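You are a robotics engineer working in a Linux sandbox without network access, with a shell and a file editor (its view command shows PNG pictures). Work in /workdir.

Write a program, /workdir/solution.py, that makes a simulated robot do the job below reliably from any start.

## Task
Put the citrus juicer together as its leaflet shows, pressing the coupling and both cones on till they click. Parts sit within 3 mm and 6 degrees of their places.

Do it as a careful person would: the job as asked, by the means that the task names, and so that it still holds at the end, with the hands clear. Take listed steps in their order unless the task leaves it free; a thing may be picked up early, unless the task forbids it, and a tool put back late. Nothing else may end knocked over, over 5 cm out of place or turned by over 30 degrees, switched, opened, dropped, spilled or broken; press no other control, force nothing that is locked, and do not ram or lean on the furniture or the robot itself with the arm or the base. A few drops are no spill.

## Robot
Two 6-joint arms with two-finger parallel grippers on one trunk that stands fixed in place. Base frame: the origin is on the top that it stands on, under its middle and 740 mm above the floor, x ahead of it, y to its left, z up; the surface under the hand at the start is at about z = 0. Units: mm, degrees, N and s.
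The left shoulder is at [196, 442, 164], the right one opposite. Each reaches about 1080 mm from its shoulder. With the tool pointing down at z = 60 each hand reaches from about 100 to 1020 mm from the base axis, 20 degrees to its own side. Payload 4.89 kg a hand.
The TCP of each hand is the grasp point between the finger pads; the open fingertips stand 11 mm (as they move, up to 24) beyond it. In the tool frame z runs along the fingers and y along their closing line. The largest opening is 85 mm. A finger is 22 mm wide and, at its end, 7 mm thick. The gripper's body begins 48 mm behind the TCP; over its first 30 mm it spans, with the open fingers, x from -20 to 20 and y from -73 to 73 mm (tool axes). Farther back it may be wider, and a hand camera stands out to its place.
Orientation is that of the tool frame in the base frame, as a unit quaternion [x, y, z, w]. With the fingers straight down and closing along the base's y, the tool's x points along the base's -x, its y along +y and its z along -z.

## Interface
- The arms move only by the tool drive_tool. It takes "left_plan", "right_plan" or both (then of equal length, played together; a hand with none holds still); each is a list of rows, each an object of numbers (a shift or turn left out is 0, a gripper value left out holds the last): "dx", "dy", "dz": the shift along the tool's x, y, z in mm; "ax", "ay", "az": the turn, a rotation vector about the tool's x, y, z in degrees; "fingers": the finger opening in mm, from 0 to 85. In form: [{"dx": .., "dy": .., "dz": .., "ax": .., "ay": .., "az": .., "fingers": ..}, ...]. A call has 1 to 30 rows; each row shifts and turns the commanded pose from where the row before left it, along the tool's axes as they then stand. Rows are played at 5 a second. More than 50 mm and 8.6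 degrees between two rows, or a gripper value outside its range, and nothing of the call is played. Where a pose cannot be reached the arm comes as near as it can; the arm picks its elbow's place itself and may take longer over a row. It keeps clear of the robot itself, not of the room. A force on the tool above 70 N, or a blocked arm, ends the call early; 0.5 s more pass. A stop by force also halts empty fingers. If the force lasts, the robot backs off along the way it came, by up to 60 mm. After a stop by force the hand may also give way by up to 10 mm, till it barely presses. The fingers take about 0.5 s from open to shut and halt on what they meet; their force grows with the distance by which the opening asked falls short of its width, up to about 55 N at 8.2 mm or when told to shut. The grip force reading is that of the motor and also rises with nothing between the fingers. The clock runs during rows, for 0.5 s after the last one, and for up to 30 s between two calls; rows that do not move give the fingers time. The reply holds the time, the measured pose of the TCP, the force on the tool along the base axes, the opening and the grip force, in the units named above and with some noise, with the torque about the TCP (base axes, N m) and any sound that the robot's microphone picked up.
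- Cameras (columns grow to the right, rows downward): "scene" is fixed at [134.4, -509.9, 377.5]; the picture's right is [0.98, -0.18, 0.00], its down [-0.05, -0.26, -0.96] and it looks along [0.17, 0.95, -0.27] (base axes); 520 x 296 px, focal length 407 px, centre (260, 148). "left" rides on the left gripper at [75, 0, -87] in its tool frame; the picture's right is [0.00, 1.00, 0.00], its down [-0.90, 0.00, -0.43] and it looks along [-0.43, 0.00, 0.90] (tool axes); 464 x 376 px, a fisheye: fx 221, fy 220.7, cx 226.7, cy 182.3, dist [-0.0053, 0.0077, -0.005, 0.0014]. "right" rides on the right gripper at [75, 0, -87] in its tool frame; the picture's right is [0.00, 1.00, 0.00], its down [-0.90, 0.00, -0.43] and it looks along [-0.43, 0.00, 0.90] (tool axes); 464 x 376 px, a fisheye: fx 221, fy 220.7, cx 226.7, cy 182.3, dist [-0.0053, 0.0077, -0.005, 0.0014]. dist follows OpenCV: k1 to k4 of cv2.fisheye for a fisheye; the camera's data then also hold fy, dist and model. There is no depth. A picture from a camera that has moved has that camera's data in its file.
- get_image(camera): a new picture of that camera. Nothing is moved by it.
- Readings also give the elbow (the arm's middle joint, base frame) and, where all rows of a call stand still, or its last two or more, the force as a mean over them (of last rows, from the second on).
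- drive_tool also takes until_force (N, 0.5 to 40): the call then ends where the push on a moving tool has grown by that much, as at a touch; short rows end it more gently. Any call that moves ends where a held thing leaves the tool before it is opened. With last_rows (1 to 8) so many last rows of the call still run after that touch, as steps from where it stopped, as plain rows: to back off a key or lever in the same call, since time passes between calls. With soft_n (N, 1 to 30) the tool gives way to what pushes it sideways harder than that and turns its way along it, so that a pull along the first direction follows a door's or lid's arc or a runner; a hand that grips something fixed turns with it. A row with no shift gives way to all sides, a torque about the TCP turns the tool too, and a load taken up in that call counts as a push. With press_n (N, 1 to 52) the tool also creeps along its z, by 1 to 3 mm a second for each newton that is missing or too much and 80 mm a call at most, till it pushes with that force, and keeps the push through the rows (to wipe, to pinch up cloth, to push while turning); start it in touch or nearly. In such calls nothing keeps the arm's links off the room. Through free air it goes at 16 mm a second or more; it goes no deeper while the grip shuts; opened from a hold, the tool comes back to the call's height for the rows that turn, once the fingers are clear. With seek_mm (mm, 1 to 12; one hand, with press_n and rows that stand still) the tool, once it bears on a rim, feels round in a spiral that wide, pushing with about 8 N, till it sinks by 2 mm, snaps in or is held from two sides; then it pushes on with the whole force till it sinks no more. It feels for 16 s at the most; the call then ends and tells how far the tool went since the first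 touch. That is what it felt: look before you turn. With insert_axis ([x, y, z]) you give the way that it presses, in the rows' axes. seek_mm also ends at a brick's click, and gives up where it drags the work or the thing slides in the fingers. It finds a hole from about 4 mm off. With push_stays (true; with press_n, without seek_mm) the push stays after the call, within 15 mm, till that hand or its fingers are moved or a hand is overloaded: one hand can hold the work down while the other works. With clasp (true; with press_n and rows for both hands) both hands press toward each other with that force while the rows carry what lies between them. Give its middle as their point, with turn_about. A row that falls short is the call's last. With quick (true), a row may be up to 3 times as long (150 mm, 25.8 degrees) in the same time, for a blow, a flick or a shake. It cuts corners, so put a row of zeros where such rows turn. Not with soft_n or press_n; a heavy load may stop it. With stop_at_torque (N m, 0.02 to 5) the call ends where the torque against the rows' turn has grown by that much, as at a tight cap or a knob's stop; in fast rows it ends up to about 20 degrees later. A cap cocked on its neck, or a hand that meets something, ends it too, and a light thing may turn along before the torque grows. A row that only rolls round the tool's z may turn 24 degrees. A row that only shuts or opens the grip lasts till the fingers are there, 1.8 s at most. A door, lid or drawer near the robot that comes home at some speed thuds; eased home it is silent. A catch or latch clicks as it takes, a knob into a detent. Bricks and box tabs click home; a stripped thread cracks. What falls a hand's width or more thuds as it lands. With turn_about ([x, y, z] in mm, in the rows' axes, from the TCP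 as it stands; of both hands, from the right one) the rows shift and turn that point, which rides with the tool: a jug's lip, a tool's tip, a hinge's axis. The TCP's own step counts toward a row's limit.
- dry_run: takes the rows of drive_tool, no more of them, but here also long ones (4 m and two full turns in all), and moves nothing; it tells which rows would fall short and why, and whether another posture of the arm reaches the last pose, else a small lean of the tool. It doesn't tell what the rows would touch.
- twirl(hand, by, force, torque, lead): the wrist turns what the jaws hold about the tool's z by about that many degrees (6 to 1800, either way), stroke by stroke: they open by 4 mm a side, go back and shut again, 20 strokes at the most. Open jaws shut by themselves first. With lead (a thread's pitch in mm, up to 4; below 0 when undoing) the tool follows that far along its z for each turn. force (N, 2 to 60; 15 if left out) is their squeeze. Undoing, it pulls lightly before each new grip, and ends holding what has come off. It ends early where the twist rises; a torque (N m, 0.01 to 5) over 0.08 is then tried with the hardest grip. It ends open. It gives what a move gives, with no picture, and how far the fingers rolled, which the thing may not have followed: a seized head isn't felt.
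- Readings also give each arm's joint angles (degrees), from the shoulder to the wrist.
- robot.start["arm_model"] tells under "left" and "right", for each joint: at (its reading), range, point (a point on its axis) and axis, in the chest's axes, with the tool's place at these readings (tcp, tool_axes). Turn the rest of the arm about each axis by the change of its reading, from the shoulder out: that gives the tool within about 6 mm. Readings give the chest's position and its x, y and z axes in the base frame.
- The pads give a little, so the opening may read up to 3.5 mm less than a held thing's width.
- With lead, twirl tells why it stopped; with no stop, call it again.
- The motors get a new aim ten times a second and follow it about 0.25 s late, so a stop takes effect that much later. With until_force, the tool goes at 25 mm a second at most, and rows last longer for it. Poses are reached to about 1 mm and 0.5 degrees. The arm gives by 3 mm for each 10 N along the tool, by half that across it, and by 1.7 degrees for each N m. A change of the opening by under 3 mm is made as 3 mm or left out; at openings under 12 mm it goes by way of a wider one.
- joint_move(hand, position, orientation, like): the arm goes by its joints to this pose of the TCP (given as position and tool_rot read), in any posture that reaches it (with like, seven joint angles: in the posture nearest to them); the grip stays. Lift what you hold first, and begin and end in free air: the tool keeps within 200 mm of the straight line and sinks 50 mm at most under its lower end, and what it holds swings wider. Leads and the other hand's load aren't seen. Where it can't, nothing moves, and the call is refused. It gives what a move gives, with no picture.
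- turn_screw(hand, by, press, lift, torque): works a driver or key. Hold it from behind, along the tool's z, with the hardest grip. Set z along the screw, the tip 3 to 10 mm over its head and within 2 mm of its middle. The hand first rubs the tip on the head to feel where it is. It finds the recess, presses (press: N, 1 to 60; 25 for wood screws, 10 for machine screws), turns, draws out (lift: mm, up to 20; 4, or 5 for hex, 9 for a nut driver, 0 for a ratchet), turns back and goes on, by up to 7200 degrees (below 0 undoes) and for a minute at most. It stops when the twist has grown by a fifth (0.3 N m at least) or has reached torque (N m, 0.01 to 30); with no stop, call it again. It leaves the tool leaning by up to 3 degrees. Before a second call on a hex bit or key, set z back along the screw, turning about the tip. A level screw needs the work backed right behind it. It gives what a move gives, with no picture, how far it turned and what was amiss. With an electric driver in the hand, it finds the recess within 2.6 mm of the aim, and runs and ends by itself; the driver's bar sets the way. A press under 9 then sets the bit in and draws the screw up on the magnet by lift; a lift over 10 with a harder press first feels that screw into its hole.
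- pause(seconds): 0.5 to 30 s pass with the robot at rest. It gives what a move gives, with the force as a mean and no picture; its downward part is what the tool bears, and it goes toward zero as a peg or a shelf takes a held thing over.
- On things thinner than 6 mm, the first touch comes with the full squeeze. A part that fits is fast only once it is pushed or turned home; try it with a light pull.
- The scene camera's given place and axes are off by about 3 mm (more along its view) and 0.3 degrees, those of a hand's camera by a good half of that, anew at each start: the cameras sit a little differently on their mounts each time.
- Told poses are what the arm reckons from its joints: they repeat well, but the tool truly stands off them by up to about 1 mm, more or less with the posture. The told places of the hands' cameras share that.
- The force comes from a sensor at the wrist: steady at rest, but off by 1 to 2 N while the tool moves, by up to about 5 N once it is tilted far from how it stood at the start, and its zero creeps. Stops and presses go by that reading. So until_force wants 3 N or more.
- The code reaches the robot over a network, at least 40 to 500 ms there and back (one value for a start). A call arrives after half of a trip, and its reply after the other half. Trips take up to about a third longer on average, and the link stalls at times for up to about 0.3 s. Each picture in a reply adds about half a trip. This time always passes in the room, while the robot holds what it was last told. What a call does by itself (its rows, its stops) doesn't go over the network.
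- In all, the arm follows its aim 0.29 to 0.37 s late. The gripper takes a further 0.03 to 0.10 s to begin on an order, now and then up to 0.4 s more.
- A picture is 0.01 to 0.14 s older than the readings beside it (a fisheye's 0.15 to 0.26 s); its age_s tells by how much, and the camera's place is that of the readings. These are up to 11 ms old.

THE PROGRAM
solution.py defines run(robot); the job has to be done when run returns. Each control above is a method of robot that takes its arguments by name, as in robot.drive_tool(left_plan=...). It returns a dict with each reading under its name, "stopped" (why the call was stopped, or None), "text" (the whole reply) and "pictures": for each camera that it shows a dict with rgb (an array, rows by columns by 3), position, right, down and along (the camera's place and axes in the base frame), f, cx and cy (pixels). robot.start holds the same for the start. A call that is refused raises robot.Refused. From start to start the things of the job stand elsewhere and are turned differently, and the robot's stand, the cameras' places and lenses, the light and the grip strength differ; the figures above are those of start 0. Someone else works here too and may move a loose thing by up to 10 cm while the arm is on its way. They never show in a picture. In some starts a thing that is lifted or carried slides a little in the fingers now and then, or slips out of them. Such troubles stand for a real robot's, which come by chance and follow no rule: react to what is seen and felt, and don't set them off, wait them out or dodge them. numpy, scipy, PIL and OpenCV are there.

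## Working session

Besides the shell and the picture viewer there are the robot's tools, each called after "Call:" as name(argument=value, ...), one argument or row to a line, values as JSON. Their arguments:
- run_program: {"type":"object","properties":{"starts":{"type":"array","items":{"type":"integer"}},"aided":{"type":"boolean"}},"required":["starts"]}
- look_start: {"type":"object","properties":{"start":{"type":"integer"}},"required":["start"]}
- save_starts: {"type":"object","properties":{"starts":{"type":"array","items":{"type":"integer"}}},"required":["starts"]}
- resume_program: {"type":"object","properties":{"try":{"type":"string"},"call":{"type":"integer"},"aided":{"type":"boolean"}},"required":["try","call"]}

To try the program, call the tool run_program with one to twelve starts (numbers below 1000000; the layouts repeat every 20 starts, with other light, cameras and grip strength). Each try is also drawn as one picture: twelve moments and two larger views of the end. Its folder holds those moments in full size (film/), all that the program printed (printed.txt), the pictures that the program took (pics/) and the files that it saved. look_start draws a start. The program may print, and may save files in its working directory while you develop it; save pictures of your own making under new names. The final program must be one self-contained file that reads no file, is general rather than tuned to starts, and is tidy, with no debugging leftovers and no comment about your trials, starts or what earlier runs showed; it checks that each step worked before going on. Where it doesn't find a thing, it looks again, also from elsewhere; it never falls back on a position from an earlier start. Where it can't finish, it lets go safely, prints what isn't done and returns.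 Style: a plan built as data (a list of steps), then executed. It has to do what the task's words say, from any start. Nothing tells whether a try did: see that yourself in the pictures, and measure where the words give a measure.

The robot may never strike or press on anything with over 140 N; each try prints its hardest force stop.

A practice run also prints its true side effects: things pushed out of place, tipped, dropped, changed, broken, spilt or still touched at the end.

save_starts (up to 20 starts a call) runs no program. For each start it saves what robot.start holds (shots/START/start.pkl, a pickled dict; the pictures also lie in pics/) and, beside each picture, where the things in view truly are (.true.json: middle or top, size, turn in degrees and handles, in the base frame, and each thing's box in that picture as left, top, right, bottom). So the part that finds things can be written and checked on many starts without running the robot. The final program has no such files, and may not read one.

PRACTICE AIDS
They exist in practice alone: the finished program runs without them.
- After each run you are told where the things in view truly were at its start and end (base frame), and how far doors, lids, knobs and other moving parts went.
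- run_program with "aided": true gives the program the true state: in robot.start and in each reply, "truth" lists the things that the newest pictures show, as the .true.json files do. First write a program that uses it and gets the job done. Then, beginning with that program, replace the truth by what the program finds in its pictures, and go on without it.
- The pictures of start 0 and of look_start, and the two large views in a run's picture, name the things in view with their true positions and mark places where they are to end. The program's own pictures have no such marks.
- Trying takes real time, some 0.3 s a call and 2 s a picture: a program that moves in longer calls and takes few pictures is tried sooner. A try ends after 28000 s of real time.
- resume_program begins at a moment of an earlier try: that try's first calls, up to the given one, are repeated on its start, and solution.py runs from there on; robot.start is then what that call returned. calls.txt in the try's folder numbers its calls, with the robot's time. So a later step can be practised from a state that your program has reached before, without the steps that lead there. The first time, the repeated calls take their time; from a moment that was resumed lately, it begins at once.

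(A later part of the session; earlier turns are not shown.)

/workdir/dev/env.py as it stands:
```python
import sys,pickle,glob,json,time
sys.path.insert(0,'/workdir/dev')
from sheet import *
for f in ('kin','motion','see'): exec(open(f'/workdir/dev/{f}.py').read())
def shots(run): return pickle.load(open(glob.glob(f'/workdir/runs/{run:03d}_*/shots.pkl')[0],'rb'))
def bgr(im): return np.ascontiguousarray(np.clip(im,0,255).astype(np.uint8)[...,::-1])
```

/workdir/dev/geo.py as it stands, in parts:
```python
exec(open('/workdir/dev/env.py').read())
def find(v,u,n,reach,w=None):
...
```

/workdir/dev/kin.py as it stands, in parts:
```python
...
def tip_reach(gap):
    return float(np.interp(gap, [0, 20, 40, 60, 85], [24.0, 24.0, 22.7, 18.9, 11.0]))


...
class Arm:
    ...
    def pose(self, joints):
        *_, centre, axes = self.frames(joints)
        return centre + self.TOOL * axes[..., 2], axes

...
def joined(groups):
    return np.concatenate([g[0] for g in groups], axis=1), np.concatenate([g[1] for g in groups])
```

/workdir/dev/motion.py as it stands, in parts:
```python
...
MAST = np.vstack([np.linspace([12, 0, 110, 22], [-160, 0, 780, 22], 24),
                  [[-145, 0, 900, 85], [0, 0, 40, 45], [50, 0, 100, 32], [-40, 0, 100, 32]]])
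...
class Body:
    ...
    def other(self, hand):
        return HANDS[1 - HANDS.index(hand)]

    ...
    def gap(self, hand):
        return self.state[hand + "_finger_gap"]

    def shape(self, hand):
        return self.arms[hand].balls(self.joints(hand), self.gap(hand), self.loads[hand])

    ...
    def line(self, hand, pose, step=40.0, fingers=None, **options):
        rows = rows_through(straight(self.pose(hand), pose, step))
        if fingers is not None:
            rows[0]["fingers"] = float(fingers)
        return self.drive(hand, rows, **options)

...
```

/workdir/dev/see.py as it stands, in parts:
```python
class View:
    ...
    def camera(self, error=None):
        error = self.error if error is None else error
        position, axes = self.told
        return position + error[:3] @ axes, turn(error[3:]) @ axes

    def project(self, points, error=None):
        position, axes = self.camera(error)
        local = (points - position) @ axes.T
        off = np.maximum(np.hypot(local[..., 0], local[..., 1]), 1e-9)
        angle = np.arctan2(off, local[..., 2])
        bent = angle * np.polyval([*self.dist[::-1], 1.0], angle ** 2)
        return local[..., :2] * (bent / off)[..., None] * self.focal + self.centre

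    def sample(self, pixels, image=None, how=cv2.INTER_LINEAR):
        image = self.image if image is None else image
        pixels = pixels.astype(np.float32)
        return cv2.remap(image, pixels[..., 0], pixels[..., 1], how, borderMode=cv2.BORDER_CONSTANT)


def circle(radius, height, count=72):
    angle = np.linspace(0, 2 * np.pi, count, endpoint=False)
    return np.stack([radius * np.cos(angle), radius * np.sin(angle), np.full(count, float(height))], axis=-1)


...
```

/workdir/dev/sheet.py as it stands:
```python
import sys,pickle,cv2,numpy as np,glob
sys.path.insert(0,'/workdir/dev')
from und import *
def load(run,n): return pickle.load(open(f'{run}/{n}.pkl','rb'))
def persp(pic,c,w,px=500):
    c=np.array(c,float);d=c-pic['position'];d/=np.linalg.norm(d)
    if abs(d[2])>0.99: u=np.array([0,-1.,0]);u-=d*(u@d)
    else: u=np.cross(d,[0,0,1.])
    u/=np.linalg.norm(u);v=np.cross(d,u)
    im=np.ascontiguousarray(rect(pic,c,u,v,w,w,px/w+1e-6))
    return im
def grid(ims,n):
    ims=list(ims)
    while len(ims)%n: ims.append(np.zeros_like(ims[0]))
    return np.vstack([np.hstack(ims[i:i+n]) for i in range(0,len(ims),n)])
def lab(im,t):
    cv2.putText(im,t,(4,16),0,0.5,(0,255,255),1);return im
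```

Call:
run_program(
  starts=[1,2,3,4,6,7,8,10,11],
  aided=true,
)

```text
start 1: the program ran to its end; ended at 17 s after 16 calls; force stops 0; side effects: none; picture: runs/010_start1/film.png
truly, at the start (base frame, mm): juicer motor base middle [408.0, 129.0, 37.0], turned 104.0 degrees; drive spindle middle [244.0, 199.0, 31.0], turned -72.0 degrees; juice pitcher middle [443.0, 290.0, 30.0], turned 1.0 degrees; pulp basket middle [413.0, -54.0, 13.0], turned 8.0 degrees; pulp control ring middle [209.0, -155.0, 12.0], turned 42.0 degrees; dust cover middle [402.0, 461.0, 32.0], turned 153.0 degrees; drive coupling middle [166.0, 206.0, 11.0], turned -88.0 degrees; lime cone middle [289.0, 21.0, 17.0], turned -62.0 degrees; lemon cone middle [253.0, 400.0, 23.0], turned -73.0 degrees; citrus juicer leaflet middle [640.0, 100.0, 133.0], turned -90.0 degrees; spindle holder middle [244.0, 199.0, 9.0], turned -72.0 degrees
truly, at the end (base frame, mm): juicer motor base middle [408.0, 129.0, 37.0], turned 104.0 degrees; drive spindle middle [244.0, 199.0, 31.0], turned -72.0 degrees; juice pitcher middle [443.0, 290.0, 30.0], turned 1.0 degrees; pulp basket middle [413.0, -54.0, 13.0], turned 8.0 degrees; pulp control ring middle [209.0, -155.0, 12.0], turned 42.0 degrees; dust cover middle [402.0, 461.0, 32.0], turned 153.0 degrees; drive coupling middle [166.0, 206.0, 11.0], turned -88.0 degrees; lime cone middle [289.0, 21.0, 17.0], turned -62.0 degrees; lemon cone middle [253.0, 400.0, 23.0], turned -73.0 degrees; spindle holder middle [244.0, 199.0, 9.0], turned -72.0 degrees; citrus juicer leaflet middle [640.0, 100.0, 133.0], turned -90.0 degrees
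no 420
no 590
no 760
no 880
16.6 550.0

start 2: the program ran to its end; ended at 17 s after 16 calls; force stops 0; side effects: none; picture: runs/010_start2/film.png
truly, at the start (base frame, mm): juicer motor base middle [395.0, 46.0, 37.0], turned -57.0 degrees; drive spindle middle [241.0, 240.0, 31.0], turned -100.0 degrees; juice pitcher middle [434.0, 261.0, 30.0], turned 27.0 degrees; pulp basket middle [455.0, -156.0, 13.0], turned -85.0 degrees; pulp control ring middle [283.0, -314.0, 12.0], turned -114.0 degrees; dust cover middle [247.0, 412.0, 32.0], turned 83.0 degrees; drive coupling middle [137.0, -71.0, 11.0], turned -155.0 degrees; lime cone middle [141.0, 34.0, 17.0], turned -126.0 degrees; lemon cone middle [264.0, 124.0, 23.0], turned 92.0 degrees; citrus juicer leaflet middle [640.0, 100.0, 133.0], turned -90.0 degrees; spindle holder middle [241.0, 240.0, 9.0], turned -100.0 degrees; glass vase middle [441.0, -555.0, 50.0], turned -90.0 degrees; brass thumb nut middle [326.0, -425.0, 8.0], turned -90.0 degrees; glass vase middle [361.0, -555.0, 50.0], turned -90.0 degrees; glass vase middle [494.0, -630.0, 50.0], turned -90.0 degrees
truly, at the end (base frame, mm): juicer motor base middle [395.0, 46.0, 37.0], turned -57.0 degrees; drive spindle middle [241.0, 240.0, 31.0], turned -100.0 degrees; juice pitcher middle [434.0, 261.0, 30.0], turned 27.0 degrees; pulp basket middle [455.0, -156.0, 13.0], turned -85.0 degrees; pulp control ring middle [283.0, -314.0, 12.0], turned -114.0 degrees; dust cover middle [247.0, 412.0, 32.0], turned 83.0 degrees; drive coupling middle [137.0, -71.0, 11.0], turned -155.0 degrees; lime cone middle [141.0, 34.0, 17.0], turned -126.0 degrees; lemon cone middle [264.0, 124.0, 23.0], turned 92.0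 degrees; spindle holder middle [241.0, 240.0, 9.0], turned -100.0 degrees; citrus juicer leaflet middle [640.0, 100.0, 133.0], turned -90.0 degrees
no 420
no 590
no 760
no 880
16.1 550.0

start 3: the program ran to its end; ended at 26 s after 22 calls; force stops 0; side effects: none; picture: runs/010_start3/film.png
truly, at the start (base frame, mm): juicer motor base middle [215.0, 355.0, 37.0], turned 177.0 degrees; drive spindle middle [198.0, 486.0, 31.0], turned -117.0 degrees; juice pitcher middle [429.0, 668.0, 30.0], turned -79.0 degrees; pulp basket middle [211.0, 176.0, 13.0], turned -133.0 degrees; pulp control ring middle [381.0, 51.0, 12.0], turned -102.0 degrees; dust cover middle [176.0, 638.0, 32.0], turned 98.0 degrees; drive coupling middle [343.0, 304.0, 11.0], turned 33.0 degrees; lime cone middle [476.0, 489.0, 17.0], turned 37.0 degrees; lemon cone middle [361.0, 457.0, 23.0], turned 101.0 degrees; spindle holder middle [198.0, 486.0, 9.0], turned -117.0 degrees; brass thumb nut middle [326.0, -125.0, 8.0], turned -90.0 degrees; brass thumb nut middle [271.0, -125.0, 8.0], turned -90.0 degrees; stand post middle [276.0, -197.0, 51.0], turned -90.0 degrees; glass vase middle [361.0, -255.0, 50.0], turned -90.0 degrees; glass vase middle [441.0, -255.0, 50.0], turned -90.0 degrees; stand post middle [276.0, -253.0, 51.0], turned -90.0 degrees
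truly, at the end (base frame, mm): juicer motor base middle [215.0, 355.0, 37.0], turned 177.0 degrees; drive spindle middle [198.0, 486.0, 31.0], turned -117.0 degrees; juice pitcher middle [429.0, 668.0, 30.0], turned -79.0 degrees; pulp basket middle [211.0, 176.0, 13.0], turned -133.0 degrees; pulp control ring middle [381.0, 51.0, 12.0], turned -102.0 degrees; dust cover middle [176.0, 638.0, 32.0], turned 98.0 degrees; drive coupling middle [343.0, 304.0, 11.0], turned 33.0 degrees; lime cone middle [476.0, 489.0, 17.0], turned 37.0 degrees; lemon cone middle [361.0, 457.0, 23.0], turned 101.0 degrees; spindle holder middle [198.0, 486.0, 9.0], turned -117.0 degrees; citrus juicer leaflet middle [650.0, 377.0, 133.0], turned -90.0 degrees
no 760
no 880
25.6 827.0

start 4: the program ran to its end; ended at 32 s after 22 calls; force stops 0; side effects: none; picture: runs/010_start4/film.png
truly, at the start (base frame, mm): juicer motor base middle [407.0, 271.0, 37.0], turned 87.0 degrees; drive spindle middle [283.0, 419.0, 31.0], turned -90.0 degrees; juice pitcher middle [447.0, 515.0, 30.0], turned -9.0 degrees; pulp basket middle [411.0, 81.0, 13.0], turned -91.0 degrees; pulp control ring middle [224.0, 14.0, 12.0], turned 108.0 degrees; dust cover middle [180.0, 610.0, 32.0], turned -85.0 degrees; drive coupling middle [220.0, 482.0, 11.0], turned -13.0 degrees; lime cone middle [256.0, 182.0, 17.0], turned -19.0 degrees; lemon cone middle [215.0, 318.0, 23.0], turned -174.0 degrees; citrus juicer leaflet middle [640.0, 300.0, 133.0], turned -90.0 degrees; spindle holder middle [283.0, 419.0, 9.0], turned -90.0 degrees
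truly, at the end (base frame, mm): juicer motor base middle [407.0, 271.0, 37.0], turned 87.0 degrees; drive spindle middle [283.0, 419.0, 31.0], turned -90.0 degrees; juice pitcher middle [447.0, 515.0, 30.0], turned -9.0 degrees; pulp basket middle [411.0, 81.0, 13.0], turned -91.0 degrees; pulp control ring middle [224.0, 14.0, 12.0], turned 108.0 degrees; dust cover middle [180.0, 610.0, 32.0], turned -85.0 degrees; drive coupling middle [220.0, 482.0, 11.0], turned -13.0 degrees; lime cone middle [256.0, 182.0, 17.0], turned -19.0 degrees; lemon cone middle [215.0, 318.0, 23.0], turned -174.0 degrees; spindle holder middle [283.0, 419.0, 9.0], turned -90.0 degrees
no 760
no 880
31.3 750.0

start 6: the program ran to its end; ended at 21 s after 19 calls; force stops 0; side effects: none; picture: runs/010_start6/film.png
truly, at the start (base frame, mm): juicer motor base middle [404.0, 183.0, 37.0], turned -157.0 degrees; drive spindle middle [260.0, 308.0, 31.0], turned -85.0 degrees; juice pitcher middle [399.0, 338.0, 30.0], turned -1.0 degrees; pulp basket middle [450.0, -4.0, 13.0], turned -74.0 degrees; pulp control ring middle [275.0, -95.0, 12.0], turned 2.0 degrees; dust cover middle [214.0, 540.0, 32.0], turned 79.0 degrees; drive coupling middle [206.0, 47.0, 11.0], turned 146.0 degrees; lime cone middle [316.0, -212.0, 17.0], turned 70.0 degrees; lemon cone middle [211.0, 210.0, 23.0], turned 38.0 degrees; citrus juicer leaflet middle [640.0, 200.0, 133.0], turned -90.0 degrees; spindle holder middle [260.0, 308.0, 9.0], turned -85.0 degrees
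truly, at the end (base frame, mm): juicer motor base middle [404.0, 183.0, 37.0], turned -157.0 degrees; drive spindle middle [260.0, 308.0, 31.0], turned -85.0 degrees; juice pitcher middle [399.0, 338.0, 30.0], turned -1.0 degrees; pulp basket middle [450.0, -4.0, 13.0], turned -74.0 degrees; pulp control ring middle [275.0, -95.0, 12.0], turned 2.0 degrees; dust cover middle [214.0, 540.0, 32.0], turned 79.0 degrees; drive coupling middle [206.0, 47.0, 11.0], turned 146.0 degrees; lime cone middle [316.0, -212.0, 17.0], turned 70.0 degrees; lemon cone middle [211.0, 210.0, 23.0], turned 38.0 degrees; spindle holder middle [260.0, 308.0, 9.0], turned -85.0 degrees; citrus juicer leaflet middle [640.0, 200.0, 133.0], turned -90.0 degrees
no 590
no 760
no 880
20.1 650.0

start 7: the program ran to its end; ended at 17 s after 16 calls; force stops 0; side effects: none; picture: runs/010_start7/film.png
truly, at the start (base frame, mm): juicer motor base middle [141.0, 146.0, 37.0], turned -168.0 degrees; drive spindle middle [347.0, 231.0, 31.0], turned -84.0 degrees; juice pitcher middle [364.0, 86.0, 30.0], turned -169.0 degrees; pulp basket middle [531.0, -238.0, 13.0], turned -76.0 degrees; pulp control ring middle [146.0, -30.0, 12.0], turned -35.0 degrees; dust cover middle [485.0, 412.0, 32.0], turned 14.0 degrees; drive coupling middle [428.0, -42.0, 11.0], turned 83.0 degrees; lime cone middle [342.0, -93.0, 17.0], turned -154.0 degrees; lemon cone middle [319.0, 357.0, 23.0], turned -117.0 degrees; spindle holder middle [347.0, 231.0, 9.0], turned -84.0 degrees; citrus juicer leaflet middle [633.0, 74.0, 133.0], turned -89.0 degrees
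truly, at the end (base frame, mm): juicer motor base middle [141.0, 146.0, 37.0], turned -168.0 degrees; drive spindle middle [347.0, 231.0, 31.0], turned -84.0 degrees; juice pitcher middle [364.0, 86.0, 30.0], turned -169.0 degrees; pulp basket middle [531.0, -238.0, 13.0], turned -76.0 degrees; pulp control ring middle [146.0, -30.0, 12.0], turned -35.0 degrees; dust cover middle [485.0, 412.0, 32.0], turned 14.0 degrees; drive coupling middle [428.0, -42.0, 11.0], turned 83.0 degrees; lime cone middle [342.0, -93.0, 17.0], turned -154.0 degrees; lemon cone middle [319.0, 357.0, 23.0], turned -117.0 degrees; spindle holder middle [347.0, 231.0, 9.0], turned -84.0 degrees; citrus juicer leaflet middle [633.0, 74.0, 133.0], turned -89.0 degrees
no 420
no 590
no 760
no 880
16.5 524.0

start 8: the program ran to its end; ended at 23 s after 16 calls; force stops 0; side effects: none; picture: runs/010_start8/film.png
truly, at the start (base frame, mm): juicer motor base middle [376.0, 10.0, 37.0], turned 174.0 degrees; drive spindle middle [271.0, 198.0, 31.0], turned -98.0 degrees; juice pitcher middle [433.0, 313.0, 30.0], turned 1.0 degrees; pulp basket middle [284.0, -234.0, 13.0], turned 160.0 degrees; pulp control ring middle [128.0, -50.0, 12.0], turned -36.0 degrees; dust cover middle [252.0, 405.0, 32.0], turned -76.0 degrees; drive coupling middle [169.0, 217.0, 11.0], turned 124.0 degrees; lime cone middle [493.0, -136.0, 17.0], turned -130.0 degrees; lemon cone middle [221.0, 93.0, 23.0], turned -167.0 degrees; citrus juicer leaflet middle [640.0, 100.0, 133.0], turned -90.0 degrees; spindle holder middle [271.0, 197.0, 9.0], turned -98.0 degrees
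truly, at the end (base frame, mm): juicer motor base middle [376.0, 10.0, 37.0], turned 174.0 degrees; drive spindle middle [271.0, 198.0, 31.0], turned -98.0 degrees; juice pitcher middle [433.0, 313.0, 30.0], turned 1.0 degrees; pulp basket middle [284.0, -234.0, 13.0], turned 160.0 degrees; pulp control ring middle [128.0, -50.0, 12.0], turned -36.0 degrees; dust cover middle [252.0, 405.0, 32.0], turned -76.0 degrees; drive coupling middle [169.0, 217.0, 11.0], turned 124.0 degrees; lime cone middle [493.0, -136.0, 17.0], turned -130.0 degrees; lemon cone middle [221.0, 93.0, 23.0], turned -167.0 degrees; spindle holder middle [271.0, 197.0, 9.0], turned -98.0 degrees; citrus juicer leaflet middle [640.0, 100.0, 133.0], turned -90.0 degrees
no 420
no 590
no 760
no 880
21.6 550.0

start 10: the program ran to its end; ended at 14 s after 16 calls; force stops 0; side effects: none; picture: runs/010_start10/film.png
truly, at the start (base frame, mm): juicer motor base middle [395.0, 120.0, 37.0], turned 77.0 degrees; drive spindle middle [242.0, 199.0, 31.0], turned -91.0 degrees; juice pitcher middle [432.0, 272.0, 30.0], turned -1.0 degrees; pulp basket middle [435.0, -71.0, 13.0], turned 89.0 degrees; pulp control ring middle [451.0, -234.0, 12.0], turned 105.0 degrees; dust cover middle [461.0, 427.0, 32.0], turned 179.0 degrees; drive coupling middle [238.0, -104.0, 11.0], turned 171.0 degrees; lime cone middle [506.0, 80.0, 17.0], turned 95.0 degrees; lemon cone middle [275.0, 49.0, 23.0], turned 97.0 degrees; citrus juicer leaflet middle [640.0, 100.0, 133.0], turned -90.0 degrees; spindle holder middle [242.0, 199.0, 9.0], turned -91.0 degrees; brass thumb nut middle [326.0, -425.0, 8.0], turned -90.0 degrees
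truly, at the end (base frame, mm): juicer motor base middle [395.0, 120.0, 37.0], turned 77.0 degrees; drive spindle middle [242.0, 199.0, 31.0], turned -91.0 degrees; juice pitcher middle [432.0, 272.0, 30.0], turned -1.0 degrees; pulp basket middle [435.0, -71.0, 13.0], turned 89.0 degrees; pulp control ring middle [451.0, -234.0, 12.0], turned 105.0 degrees; dust cover middle [461.0, 427.0, 32.0], turned 179.0 degrees; drive coupling middle [238.0, -104.0, 11.0], turned 171.0 degrees; lime cone middle [506.0, 80.0, 17.0], turned 95.0 degrees; lemon cone middle [275.0, 49.0, 23.0], turned 97.0 degrees; spindle holder middle [242.0, 199.0, 9.0], turned -91.0 degrees; citrus juicer leaflet middle [640.0, 100.0, 133.0], turned -90.0 degrees
no 420
no 590
no 760
no 880
13.6 550.0

start 11: the program ran to its end; ended at 22 s after 22 calls; force stops 0; side effects: none; picture: runs/010_start11/film.png
truly, at the start (base frame, mm): juicer motor base middle [206.0, 319.0, 37.0], turned 163.0 degrees; drive spindle middle [177.0, 478.0, 31.0], turned -72.0 degrees; juice pitcher middle [378.0, 569.0, 30.0], turned -2.0 degrees; pulp basket middle [388.0, 187.0, 13.0], turned 103.0 degrees; pulp control ring middle [99.0, 160.0, 12.0], turned 177.0 degrees; dust cover middle [172.0, 703.0, 32.0], turned -117.0 degrees; drive coupling middle [264.0, 198.0, 11.0], turned 158.0 degrees; lime cone middle [437.0, 402.0, 17.0], turned -149.0 degrees; lemon cone middle [345.0, 443.0, 23.0], turned -62.0 degrees; citrus juicer leaflet middle [590.0, 400.0, 133.0], turned -90.0 degrees; spindle holder middle [177.0, 478.0, 9.0], turned -72.0 degrees; brass thumb nut middle [276.0, -125.0, 8.0], turned -90.0 degrees; brass thumb nut middle [221.0, -125.0, 8.0], turned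 -90.0 degrees; glass vase middle [391.0, -255.0, 50.0], turned -90.0 degrees; stand post middle [226.0, -197.0, 51.0], turned -90.0 degrees
truly, at the end (base frame, mm): juicer motor base middle [206.0, 319.0, 37.0], turned 163.0 degrees; drive spindle middle [177.0, 478.0, 31.0], turned -72.0 degrees; juice pitcher middle [378.0, 569.0, 30.0], turned -2.0 degrees; pulp basket middle [388.0, 187.0, 13.0], turned 103.0 degrees; pulp control ring middle [99.0, 160.0, 12.0], turned 177.0 degrees; dust cover middle [172.0, 703.0, 32.0], turned -117.0 degrees; drive coupling middle [264.0, 198.0, 11.0], turned 158.0 degrees; lime cone middle [437.0, 402.0, 17.0], turned -149.0 degrees; lemon cone middle [345.0, 443.0, 23.0], turned -62.0 degrees; citrus juicer leaflet middle [590.0, 400.0, 133.0], turned -90.0 degrees; spindle holder middle [177.0, 478.0, 9.0], turned -72.0 degrees
no 760
no 880
21.5 850.0
```

Call:
run_program(
  starts=[12,13,14,15,16,17,18,19],
  aided=true,
)

```text
start 12: the program ran to its end; ended at 15 s after 16 calls; force stops 0; side effects: none; picture: runs/011_start12/film.png
truly, at the start (base frame, mm): juicer motor base middle [344.0, 52.0, 37.0], turned -55.0 degrees; drive spindle middle [316.0, 193.0, 31.0], turned -106.0 degrees; juice pitcher middle [456.0, 275.0, 30.0], turned 0.0 degrees; pulp basket middle [561.0, -189.0, 13.0], turned -87.0 degrees; pulp control ring middle [267.0, -250.0, 12.0], turned 81.0 degrees; dust cover middle [264.0, 388.0, 32.0], turned -62.0 degrees; drive coupling middle [280.0, 268.0, 11.0], turned 10.0 degrees; lime cone middle [493.0, 41.0, 17.0], turned 92.0 degrees; lemon cone middle [224.0, 191.0, 23.0], turned -112.0 degrees; citrus juicer leaflet middle [644.0, 112.0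, 133.0], turned -91.0 degrees; spindle holder middle [316.0, 193.0, 9.0], turned -106.0 degrees
truly, at the end (base frame, mm): juicer motor base middle [344.0, 52.0, 37.0], turned -55.0 degrees; drive spindle middle [316.0, 193.0, 31.0], turned -106.0 degrees; juice pitcher middle [456.0, 275.0, 30.0], turned 0.0 degrees; pulp basket middle [561.0, -189.0, 13.0], turned -87.0 degrees; pulp control ring middle [267.0, -250.0, 12.0], turned 81.0 degrees; dust cover middle [264.0, 388.0, 32.0], turned -62.0 degrees; drive coupling middle [280.0, 268.0, 11.0], turned 10.0 degrees; lime cone middle [493.0, 41.0, 17.0], turned 92.0 degrees; lemon cone middle [224.0, 191.0, 23.0], turned -112.0 degrees; spindle holder middle [316.0, 193.0, 9.0], turned -106.0 degrees; citrus juicer leaflet middle [644.0, 112.0, 133.0], turned -91.0 degrees
no 420
no 590
no 760
no 880
14.5 562.0

start 13: the program ran to its end; ended at 17 s after 16 calls; force stops 0; side effects: none; picture: runs/011_start13/film.png
truly, at the start (base frame, mm): juicer motor base middle [410.0, 100.0, 37.0], turned 78.0 degrees; drive spindle middle [263.0, 168.0, 31.0], turned -77.0 degrees; juice pitcher middle [409.0, 310.0, 30.0], turned 8.0 degrees; pulp basket middle [452.0, -113.0, 13.0], turned -87.0 degrees; pulp control ring middle [233.0, -225.0, 12.0], turned 55.0 degrees; dust cover middle [581.0, 425.0, 32.0], turned 174.0 degrees; drive coupling middle [298.0, -27.0, 11.0], turned 138.0 degrees; lime cone middle [227.0, -58.0, 17.0], turned 89.0 degrees; lemon cone middle [214.0, 58.0, 23.0], turned 63.0 degrees; citrus juicer leaflet middle [640.0, 100.0, 133.0], turned -90.0 degrees
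truly, at the end (base frame, mm): juicer motor base middle [410.0, 100.0, 37.0], turned 78.0 degrees; drive spindle middle [263.0, 168.0, 31.0], turned -77.0 degrees; juice pitcher middle [409.0, 310.0, 30.0], turned 8.0 degrees; pulp basket middle [452.0, -113.0, 13.0], turned -87.0 degrees; pulp control ring middle [233.0, -225.0, 12.0], turned 55.0 degrees; dust cover middle [581.0, 425.0, 32.0], turned 174.0 degrees; drive coupling middle [298.0, -27.0, 11.0], turned 138.0 degrees; lime cone middle [227.0, -58.0, 17.0], turned 89.0 degrees; lemon cone middle [214.0, 58.0, 23.0], turned 63.0 degrees; spindle holder middle [263.0, 168.0, 9.0], turned -77.0 degrees; citrus juicer leaflet middle [640.0, 100.0, 133.0], turned -90.0 degrees
no 420
no 590
no 760
no 880
16.6 550.0

start 14: the program ran to its end; ended at 31 s after 25 calls; force stops 0; side effects: none; picture: runs/011_start14/film.png
truly, at the start (base frame, mm): juicer motor base middle [410.0, 485.0, 37.0], turned 53.0 degrees; drive spindle middle [277.0, 487.0, 31.0], turned -91.0 degrees; juice pitcher middle [408.0, 679.0, 30.0], turned 11.0 degrees; pulp basket middle [432.0, 277.0, 13.0], turned -176.0 degrees; pulp control ring middle [245.0, 201.0, 12.0], turned -53.0 degrees; dust cover middle [415.0, 837.0, 32.0], turned 77.0 degrees; drive coupling middle [412.0, 156.0, 11.0], turned -141.0 degrees; lime cone middle [259.0, 311.0, 17.0], turned 21.0 degrees; lemon cone middle [289.0, 827.0, 23.0], turned 133.0 degrees; brass thumb nut middle [326.0, -25.0, 8.0], turned -90.0 degrees; stand post middle [276.0, -97.0, 51.0], turned -90.0 degrees; brass thumb nut middle [271.0, -25.0, 8.0], turned -90.0 degrees; glass vase middle [361.0, -155.0, 50.0], turned -90.0 degrees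; glass vase middle [441.0, -155.0, 50.0], turned -90.0 degrees; stand post middle [276.0, -153.0, 51.0], turned -90.0 degrees; post holder middle [276.0, -125.0, 10.0], turned -90.0 degrees
truly, at the end (base frame, mm): juicer motor base middle [410.0, 485.0, 37.0], turned 53.0 degrees; drive spindle middle [277.0, 487.0, 31.0], turned -91.0 degrees; juice pitcher middle [408.0, 679.0, 30.0], turned 11.0 degrees; pulp basket middle [432.0, 277.0, 13.0], turned -176.0 degrees; pulp control ring middle [245.0, 201.0, 12.0], turned -53.0 degrees; dust cover middle [415.0, 837.0, 32.0], turned 77.0 degrees; drive coupling middle [412.0, 156.0, 11.0], turned -141.0 degrees; lime cone middle [259.0, 311.0, 17.0], turned 21.0 degrees; lemon cone middle [289.0, 827.0, 23.0], turned 133.0 degrees; spindle holder middle [277.0, 487.0, 9.0], turned -91.0 degrees
no 880
30.3 944.0

start 15: the program ran to its end; ended at 17 s after 19 calls; force stops 0; side effects: none; picture: runs/011_start15/film.png
truly, at the start (base frame, mm): juicer motor base middle [354.0, 190.0, 37.0], turned -95.0 degrees; drive spindle middle [310.0, 314.0, 31.0], turned -92.0 degrees; juice pitcher middle [416.0, 432.0, 30.0], turned 96.0 degrees; pulp basket middle [383.0, -45.0, 13.0], turned 175.0 degrees; pulp control ring middle [145.0, 44.0, 12.0], turned 25.0 degrees; dust cover middle [223.0, 527.0, 32.0], turned -22.0 degrees; drive coupling middle [257.0, 187.0, 11.0], turned 63.0 degrees; lime cone middle [485.0, 84.0, 17.0], turned 73.0 degrees; lemon cone middle [480.0, 286.0, 23.0], turned -59.0 degrees; spindle holder middle [310.0, 314.0, 9.0], turned -92.0 degrees; citrus juicer leaflet middle [643.0, 174.0, 133.0], turned -91.0 degrees
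truly, at the end (base frame, mm): juicer motor base middle [354.0, 190.0, 37.0], turned -95.0 degrees; drive spindle middle [310.0, 314.0, 31.0], turned -92.0 degrees; juice pitcher middle [416.0, 432.0, 30.0], turned 96.0 degrees; pulp basket middle [383.0, -45.0, 13.0], turned 175.0 degrees; pulp control ring middle [145.0, 44.0, 12.0], turned 25.0 degrees; dust cover middle [223.0, 527.0, 32.0], turned -22.0 degrees; drive coupling middle [257.0, 187.0, 11.0], turned 63.0 degrees; lime cone middle [485.0, 84.0, 17.0], turned 73.0 degrees; lemon cone middle [480.0, 286.0, 23.0], turned -59.0 degrees; spindle holder middle [310.0, 314.0, 9.0], turned -92.0 degrees; citrus juicer leaflet middle [643.0, 174.0, 133.0], turned -91.0 degrees
no 590
no 760
no 880
17.2 624.0

start 16: the program ran to its end; ended at 29 s after 22 calls; force stops 0; side effects: none; picture: runs/011_start16/film.png
truly, at the start (base frame, mm): juicer motor base middle [402.0, 395.0, 37.0], turned 64.0 degrees; drive spindle middle [259.0, 546.0, 31.0], turned -83.0 degrees; juice pitcher middle [435.0, 566.0, 30.0], turned -10.0 degrees; pulp basket middle [441.0, 194.0, 13.0], turned -89.0 degrees; pulp control ring middle [272.0, 116.0, 12.0], turned -82.0 degrees; dust cover middle [334.0, 759.0, 32.0], turned -105.0 degrees; drive coupling middle [259.0, 327.0, 11.0], turned -89.0 degrees; lime cone middle [152.0, 289.0, 17.0], turned -48.0 degrees; lemon cone middle [208.0, 414.0, 23.0], turned -17.0 degrees; spindle holder middle [259.0, 546.0, 9.0], turned -83.0 degrees; brass thumb nut middle [326.0, -125.0, 8.0], turned -90.0 degrees; brass thumb nut middle [271.0, -125.0, 8.0], turned -90.0 degrees; stand post middle [276.0, -197.0, 51.0], turned -90.0 degrees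; glass vase middle [361.0, -255.0, 50.0], turned -90.0 degrees; glass vase middle [441.0, -255.0, 50.0], turned -90.0 degrees; stand post middle [276.0, -253.0, 51.0], turned -90.0 degrees
truly, at the end (base frame, mm): juicer motor base middle [402.0, 395.0, 37.0], turned 64.0 degrees; drive spindle middle [259.0, 546.0, 31.0], turned -83.0 degrees; juice pitcher middle [435.0, 566.0, 30.0], turned -10.0 degrees; pulp basket middle [441.0, 194.0, 13.0], turned -89.0 degrees; pulp control ring middle [272.0, 116.0, 12.0], turned -82.0 degrees; dust cover middle [334.0, 759.0, 32.0], turned -105.0 degrees; drive coupling middle [259.0, 327.0, 11.0], turned -89.0 degrees; lime cone middle [152.0, 289.0, 17.0], turned -48.0 degrees; lemon cone middle [208.0, 414.0, 23.0], turned -17.0 degrees; spindle holder middle [259.0, 546.0, 9.0], turned -83.0 degrees; citrus juicer leaflet middle [642.0, 390.0, 133.0], turned -90.0 degrees
no 760
no 880
28.1 840.0

start 17: the program ran to its end; ended at 24 s after 22 calls; force stops 0; side effects: none; picture: runs/011_start17/film.png
truly, at the start (base frame, mm): juicer motor base middle [408.0, 391.0, 37.0], turned 45.0 degrees; drive spindle middle [274.0, 549.0, 31.0], turned -87.0 degrees; juice pitcher middle [438.0, 620.0, 30.0], turned 5.0 degrees; pulp basket middle [449.0, 212.0, 13.0], turned -75.0 degrees; pulp control ring middle [265.0, 116.0, 12.0], turned -163.0 degrees; dust cover middle [136.0, 600.0, 32.0], turned 14.0 degrees; drive coupling middle [174.0, 366.0, 11.0], turned -150.0 degrees; lime cone middle [198.0, 243.0, 17.0], turned -19.0 degrees; lemon cone middle [276.0, 366.0, 23.0], turned 88.0 degrees; brass thumb nut middle [326.0, -125.0, 8.0], turned -90.0 degrees; spindle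 holder middle [274.0, 549.0, 9.0], turned -87.0 degrees; brass thumb nut middle [271.0, -125.0, 8.0], turned -90.0 degrees; stand post middle [276.0, -197.0, 51.0], turned -90.0 degrees; glass vase middle [361.0, -255.0, 50.0], turned -90.0 degrees; glass vase middle [441.0, -255.0, 50.0], turned -90.0 degrees; stand post middle [276.0, -253.0, 51.0], turned -90.0 degrees
truly, at the end (base frame, mm): juicer motor base middle [408.0, 391.0, 37.0], turned 45.0 degrees; drive spindle middle [274.0, 549.0, 31.0], turned -87.0 degrees; juice pitcher middle [438.0, 620.0, 30.0], turned 5.0 degrees; pulp basket middle [449.0, 212.0, 13.0], turned -75.0 degrees; pulp control ring middle [265.0, 116.0, 12.0], turned -163.0 degrees; dust cover middle [136.0, 600.0, 32.0], turned 14.0 degrees; drive coupling middle [174.0, 366.0, 11.0], turned -150.0 degrees; lime cone middle [198.0, 243.0, 17.0], turned -19.0 degrees; lemon cone middle [276.0, 366.0, 23.0], turned 88.0 degrees; spindle holder middle [274.0, 549.0, 9.0], turned -87.0 degrees; citrus juicer leaflet middle [640.0, 400.0, 133.0], turned -90.0 degrees
no 760
no 880
24.0 850.0

start 18: the program ran to its end; ended at 17 s after 16 calls; force stops 0; side effects: none; picture: runs/011_start18/film.png
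truly, at the start (base frame, mm): juicer motor base middle [162.0, 151.0, 37.0], turned -25.0 degrees; drive spindle middle [332.0, 275.0, 31.0], turned -115.0 degrees; juice pitcher middle [406.0, 153.0, 30.0], turned -5.0 degrees; pulp basket middle [438.0, -63.0, 13.0], turned -167.0 degrees; pulp control ring middle [284.0, -114.0, 12.0], turned -114.0 degrees; dust cover middle [481.0, 385.0, 32.0], turned 178.0 degrees; drive coupling middle [162.0, 3.0, 11.0], turned -3.0 degrees; lime cone middle [263.0, 10.0, 17.0], turned -82.0 degrees; lemon cone middle [206.0, 299.0, 23.0], turned -174.0 degrees; spindle holder middle [332.0, 275.0, 9.0], turned -115.0 degrees; citrus juicer leaflet middle [635.0, 74.0, 133.0], turned -88.0 degrees
truly, at the end (base frame, mm): juicer motor base middle [162.0, 151.0, 37.0], turned -25.0 degrees; drive spindle middle [332.0, 275.0, 31.0], turned -115.0 degrees; juice pitcher middle [406.0, 153.0, 30.0], turned -5.0 degrees; pulp basket middle [438.0, -63.0, 13.0], turned -167.0 degrees; pulp control ring middle [284.0, -114.0, 12.0], turned -114.0 degrees; dust cover middle [481.0, 385.0, 32.0], turned 178.0 degrees; drive coupling middle [162.0, 3.0, 11.0], turned -3.0 degrees; lime cone middle [263.0, 10.0, 17.0], turned -82.0 degrees; lemon cone middle [206.0, 299.0, 23.0], turned -174.0 degrees; spindle holder middle [332.0, 275.0, 9.0], turned -115.0 degrees; citrus juicer leaflet middle [635.0, 74.0, 133.0], turned -88.0 degrees
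no 420
no 590
no 760
no 880
16.3 524.0

start 19: the program ran to its end; ended at 27 s after 25 calls; force stops 0; side effects: none; picture: runs/011_start19/film.png
truly, at the start (base frame, mm): juicer motor base middle [333.0, 503.0, 37.0], turned -85.0 degrees; drive spindle middle [143.0, 577.0, 31.0], turned -72.0 degrees; juice pitcher middle [356.0, 668.0, 30.0], turned -179.0 degrees; pulp basket middle [267.0, 267.0, 13.0], turned -101.0 degrees; pulp control ring middle [255.0, 106.0, 12.0], turned -120.0 degrees; dust cover middle [335.0, 863.0, 32.0], turned 103.0 degrees; drive coupling middle [463.0, 540.0, 11.0], turned 136.0 degrees; lime cone middle [228.0, 447.0, 17.0], turned 80.0 degrees; lemon cone middle [192.0, 721.0, 23.0], turned -6.0 degrees; glass vase middle [391.0, -155.0, 50.0], turned -90.0 degrees; brass thumb nut middle [276.0, -25.0, 8.0], turned -90.0 degrees; glass vase middle [311.0, -155.0, 50.0], turned -90.0 degrees; spindle holder middle [143.0, 577.0, 9.0], turned -72.0 degrees; glass vase middle [444.0, -230.0, 50.0], turned -90.0 degrees; stand post middle [226.0, -97.0, 51.0], turned -90.0 degrees; brass thumb nut middle [221.0, -25.0, 8.0], turned -90.0 degrees
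truly, at the end (base frame, mm): juicer motor base middle [333.0, 503.0, 37.0], turned -85.0 degrees; drive spindle middle [143.0, 577.0, 31.0], turned -72.0 degrees; juice pitcher middle [356.0, 668.0, 30.0], turned -179.0 degrees; pulp basket middle [267.0, 267.0, 13.0], turned -101.0 degrees; pulp control ring middle [255.0, 106.0, 12.0], turned -120.0 degrees; dust cover middle [335.0, 863.0, 32.0], turned 103.0 degrees; drive coupling middle [463.0, 540.0, 11.0], turned 136.0 degrees; lime cone middle [228.0, 447.0, 17.0], turned 80.0 degrees; lemon cone middle [192.0, 721.0, 23.0], turned -6.0 degrees; spindle holder middle [143.0, 577.0, 9.0], turned -72.0 degrees
no 880
27.0 884.0
```

```bash
cd /workdir; cat >> dev/env.py <<'E'
def survey(s):
    f=[g for g in glob.glob(f'/workdir/runs/*_start{s}/shots.pkl') if 9<=int(g.split('/')[3][:3])<=11][0]
    return pickle.load(open(f,'rb'))
E
python3 - <<'E'
exec(open('dev/env.py').read())
ims=[]
X,Y=np.meshgrid(np.arange(-50,800,2.5),np.arange(-450,1100,2.5),indexing='ij')
P=np.stack([X,Y,0*X],-1)[::-1,::-1]
for s in (0,9,2,12):
    S=survey(s); best=np.full(X.shape,1e9); out=np.zeros((*X.shape,3))
    for sh in S:
        v=View(sh['pic']); u=v.project(P); d=np.abs(P[...,1]-v.told[0][1]); m=d<best; best[m]=d[m]; out[m]=v.sample(u)[m]
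    im=bgr(out)
    for y in range(-400,1100,100): cv2.putText(im,str(y),(int((1100-y)/2.5)-12,338),0,0.35,(0,255,255)); cv2.line(im,(int((1100-y)/2.5),315),(int((1100-y)/2.5),328),(0,255,255))
    ims.append(lab(im,str(s)+str(S[-1]['truth']['citrus juicer leaflet']['centre'])))
cv2.imwrite('v/a.png',grid(ims,2))
E
```

```text
(no output)
```

View /workdir/v/a.png

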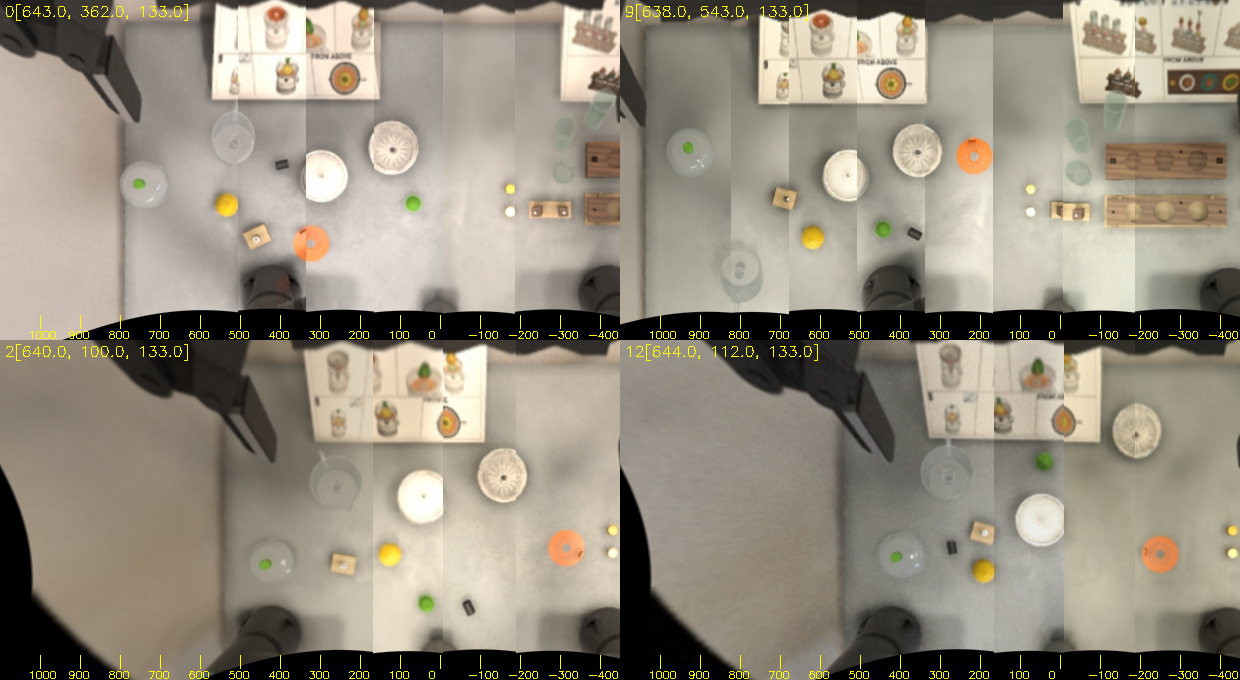

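```bash
cd /workdir
python3 - <<'E'
import re
s=open('dev/see.py').read()
s=s.replace('''    def sample(self''','''    def hide(self, pose, gap, balls):
        rows, columns = np.indices(self.rgb.shape[:2])
        shown = (np.hypot(columns - self.centre[0], rows - self.centre[1]) < 1.06 * self.focal[0]).astype(np.uint8)
        shown[:3], shown[-3:], shown[:, :3], shown[:, -3:] = 0, 0, 0, 0
        tip, half = tip_reach(gap), gap / 2
        for side in (-1, 1):
            for width, inner, outer, back, front in ((12, half - 1, half + 9, tip - 40, tip + 1), (15, half, half + 17, tip - 60, tip - 27),
                                                     (20, half, half + 34, tip - 70, tip - 42), (22, 0, 78, -82, -46)):
                grid = np.stack(np.meshgrid([-width, width], side * np.linspace(inner, outer, 4), [back, front]), -1).reshape(-1, 3)
                cv2.fillConvexPoly(shown, cv2.convexHull(self.project(pose[0] + grid @ pose[1].T).round().astype(np.int32)), 0)
        eye, axes = self.camera()
        for centre, radius in zip(*balls):
            away = np.linalg.norm(centre - eye)
            if away > radius + 20 and (centre - eye) @ axes[2] > -0.2 * away:
                across = np.linalg.svd([centre - eye])[2][1:]
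                rim = centre + circle(1.1 * radius, 0, 12)[:, :2] @ across
                cv2.fillConvexPoly(shown, cv2.convexHull(self.project(rim).round().astype(np.int32)), 0)
        self.shown = shown

    def sample(self''')
open('dev/see.py','w').write(s)
E
cat >> dev/env.py <<'E'
_start=pickle.load(open('/workdir/shots/0/start.pkl','rb'))
class _R: start=_start
_B=Body(_R)
def mkview(sh,err=np.zeros(6)):
    v=View(sh['pic'],err); _B.state=sh['state']; h=sh['hand']
    balls=joined(_B.shape(h)[:5]+_B.shape(_B.other(h))+[(MAST[None,:,:3],MAST[:,3])])
    v.hide(_B.pose(h),_B.gap(h),(balls[0][0],balls[1])); return v
def truepos(T,n):
    t=T[n]; c=np.array(t['centre'][:2],float)
    if n=='juice pitcher': c-=9.4*np.array([np.cos(np.radians(t['yaw'])),np.sin(np.radians(t['yaw']))])
    return c
E
python3 - <<'E'
exec(open('dev/env.py').read())
ims=[]
for s,k in ((0,4),(9,3),(3,1)):
    v=mkview(survey(s)[k]); im=bgr(v.rgb); im[cv2.morphologyEx(v.shown,cv2.MORPH_GRADIENT,np.ones((2,2)))>0]=(0,0,255); ims.append(im)
cv2.imwrite('v/a.png',grid(ims,3))
import collections
st=collections.defaultdict(list)
for s in range(20):
    S=survey(s); T=S[-1]['truth']
    for sh in S:
        v=mkview(sh); cy=v.told[0][1]
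        X,Y=np.meshgrid(np.arange(120,480,6.),np.arange(-200,120,6.)+cy); u=v.project(np.stack([X,Y,0*X],-1))
        tab=np.median(v.sample(u)[v.sample(u,v.shown,0)>0],axis=0); st['table'].append(tab)
        for n,r,z in (('pulp control ring',30,3),('lemon cone',14,30),('lime cone',10,22),('dust cover',3,62),('spindle holder',17,18),('drive coupling',3,15),('juicer motor base',30,62),('pulp basket',40,5),('juice pitcher',53,45),('brass thumb nut',3,14)):
            if n not in T: continue
            c=truepos(T,n)
            if abs(c[1]-cy)>300: continue
            u=v.project(circle(r,z,24)+[*c,0])[None]
            if v.sample(u,v.shown,0).mean()<1: continue
            col=np.median(v.sample(u)[0],axis=0)/tab
            st[n].append([col.mean(),col[1]/col[0],1-col[2]/col[:2].max()])
for n,a in st.items(): print(n,len(a),np.round(np.percentile(a,[0,5,50,95,100],axis=0).T,2).tolist())
E
```

```text
table 108 [[131.97, 141.34, 177.56, 218.92, 239.94], [125.98, 140.13, 173.51, 210.24, 243.4], [119.56, 130.09, 165.46, 198.7, 236.97]]
brass thumb nut 43 [[0.75, 0.88, 1.29, 1.56, 1.83], [0.77, 0.79, 1.0, 1.06, 1.07], [-0.09, -0.08, 0.21, 0.72, 0.75]]
lime cone 55 [[0.45, 0.5, 0.6, 0.7, 0.71], [1.23, 1.34, 1.49, 1.55, 1.57], [0.49, 0.55, 0.63, 0.67, 0.68]]
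pulp basket 57 [[0.86, 0.91, 1.1, 1.34, 1.45], [0.96, 0.96, 0.97, 0.99, 1.02], [-0.01, 0.03, 0.07, 0.09, 0.09]]
pulp control ring 60 [[0.65, 0.68, 0.9, 1.04, 1.08], [0.52, 0.55, 0.66, 0.79, 0.92], [0.24, 0.36, 0.57, 0.76, 0.79]]
juicer motor base 70 [[1.06, 1.12, 1.36, 1.62, 1.75], [0.96, 0.97, 1.01, 1.06, 1.07], [-0.1, -0.09, -0.01, 0.07, 0.09]]
lemon cone 57 [[0.67, 0.72, 0.89, 0.98, 1.08], [0.81, 0.82, 0.84, 0.92, 0.98], [0.58, 0.68, 0.79, 0.84, 0.85]]
spindle holder 59 [[0.68, 0.8, 1.0, 1.18, 1.2], [0.86, 0.86, 0.88, 0.91, 0.97], [0.2, 0.25, 0.31, 0.35, 0.36]]
drive coupling 68 [[0.26, 0.31, 0.4, 0.54, 0.6], [0.94, 0.97, 0.98, 1.0, 1.01], [-0.02, -0.01, 0.02, 0.05, 0.07]]
juice pitcher 41 [[0.75, 0.77, 0.94, 1.03, 1.08], [1.0, 1.01, 1.02, 1.04, 1.04], [-0.04, -0.03, -0.01, -0.0, 0.02]]
dust cover 27 [[0.47, 0.57, 0.67, 0.85, 0.91], [1.39, 1.4, 1.48, 1.53, 1.53], [0.51, 0.56, 0.64, 0.69, 0.7]]
```

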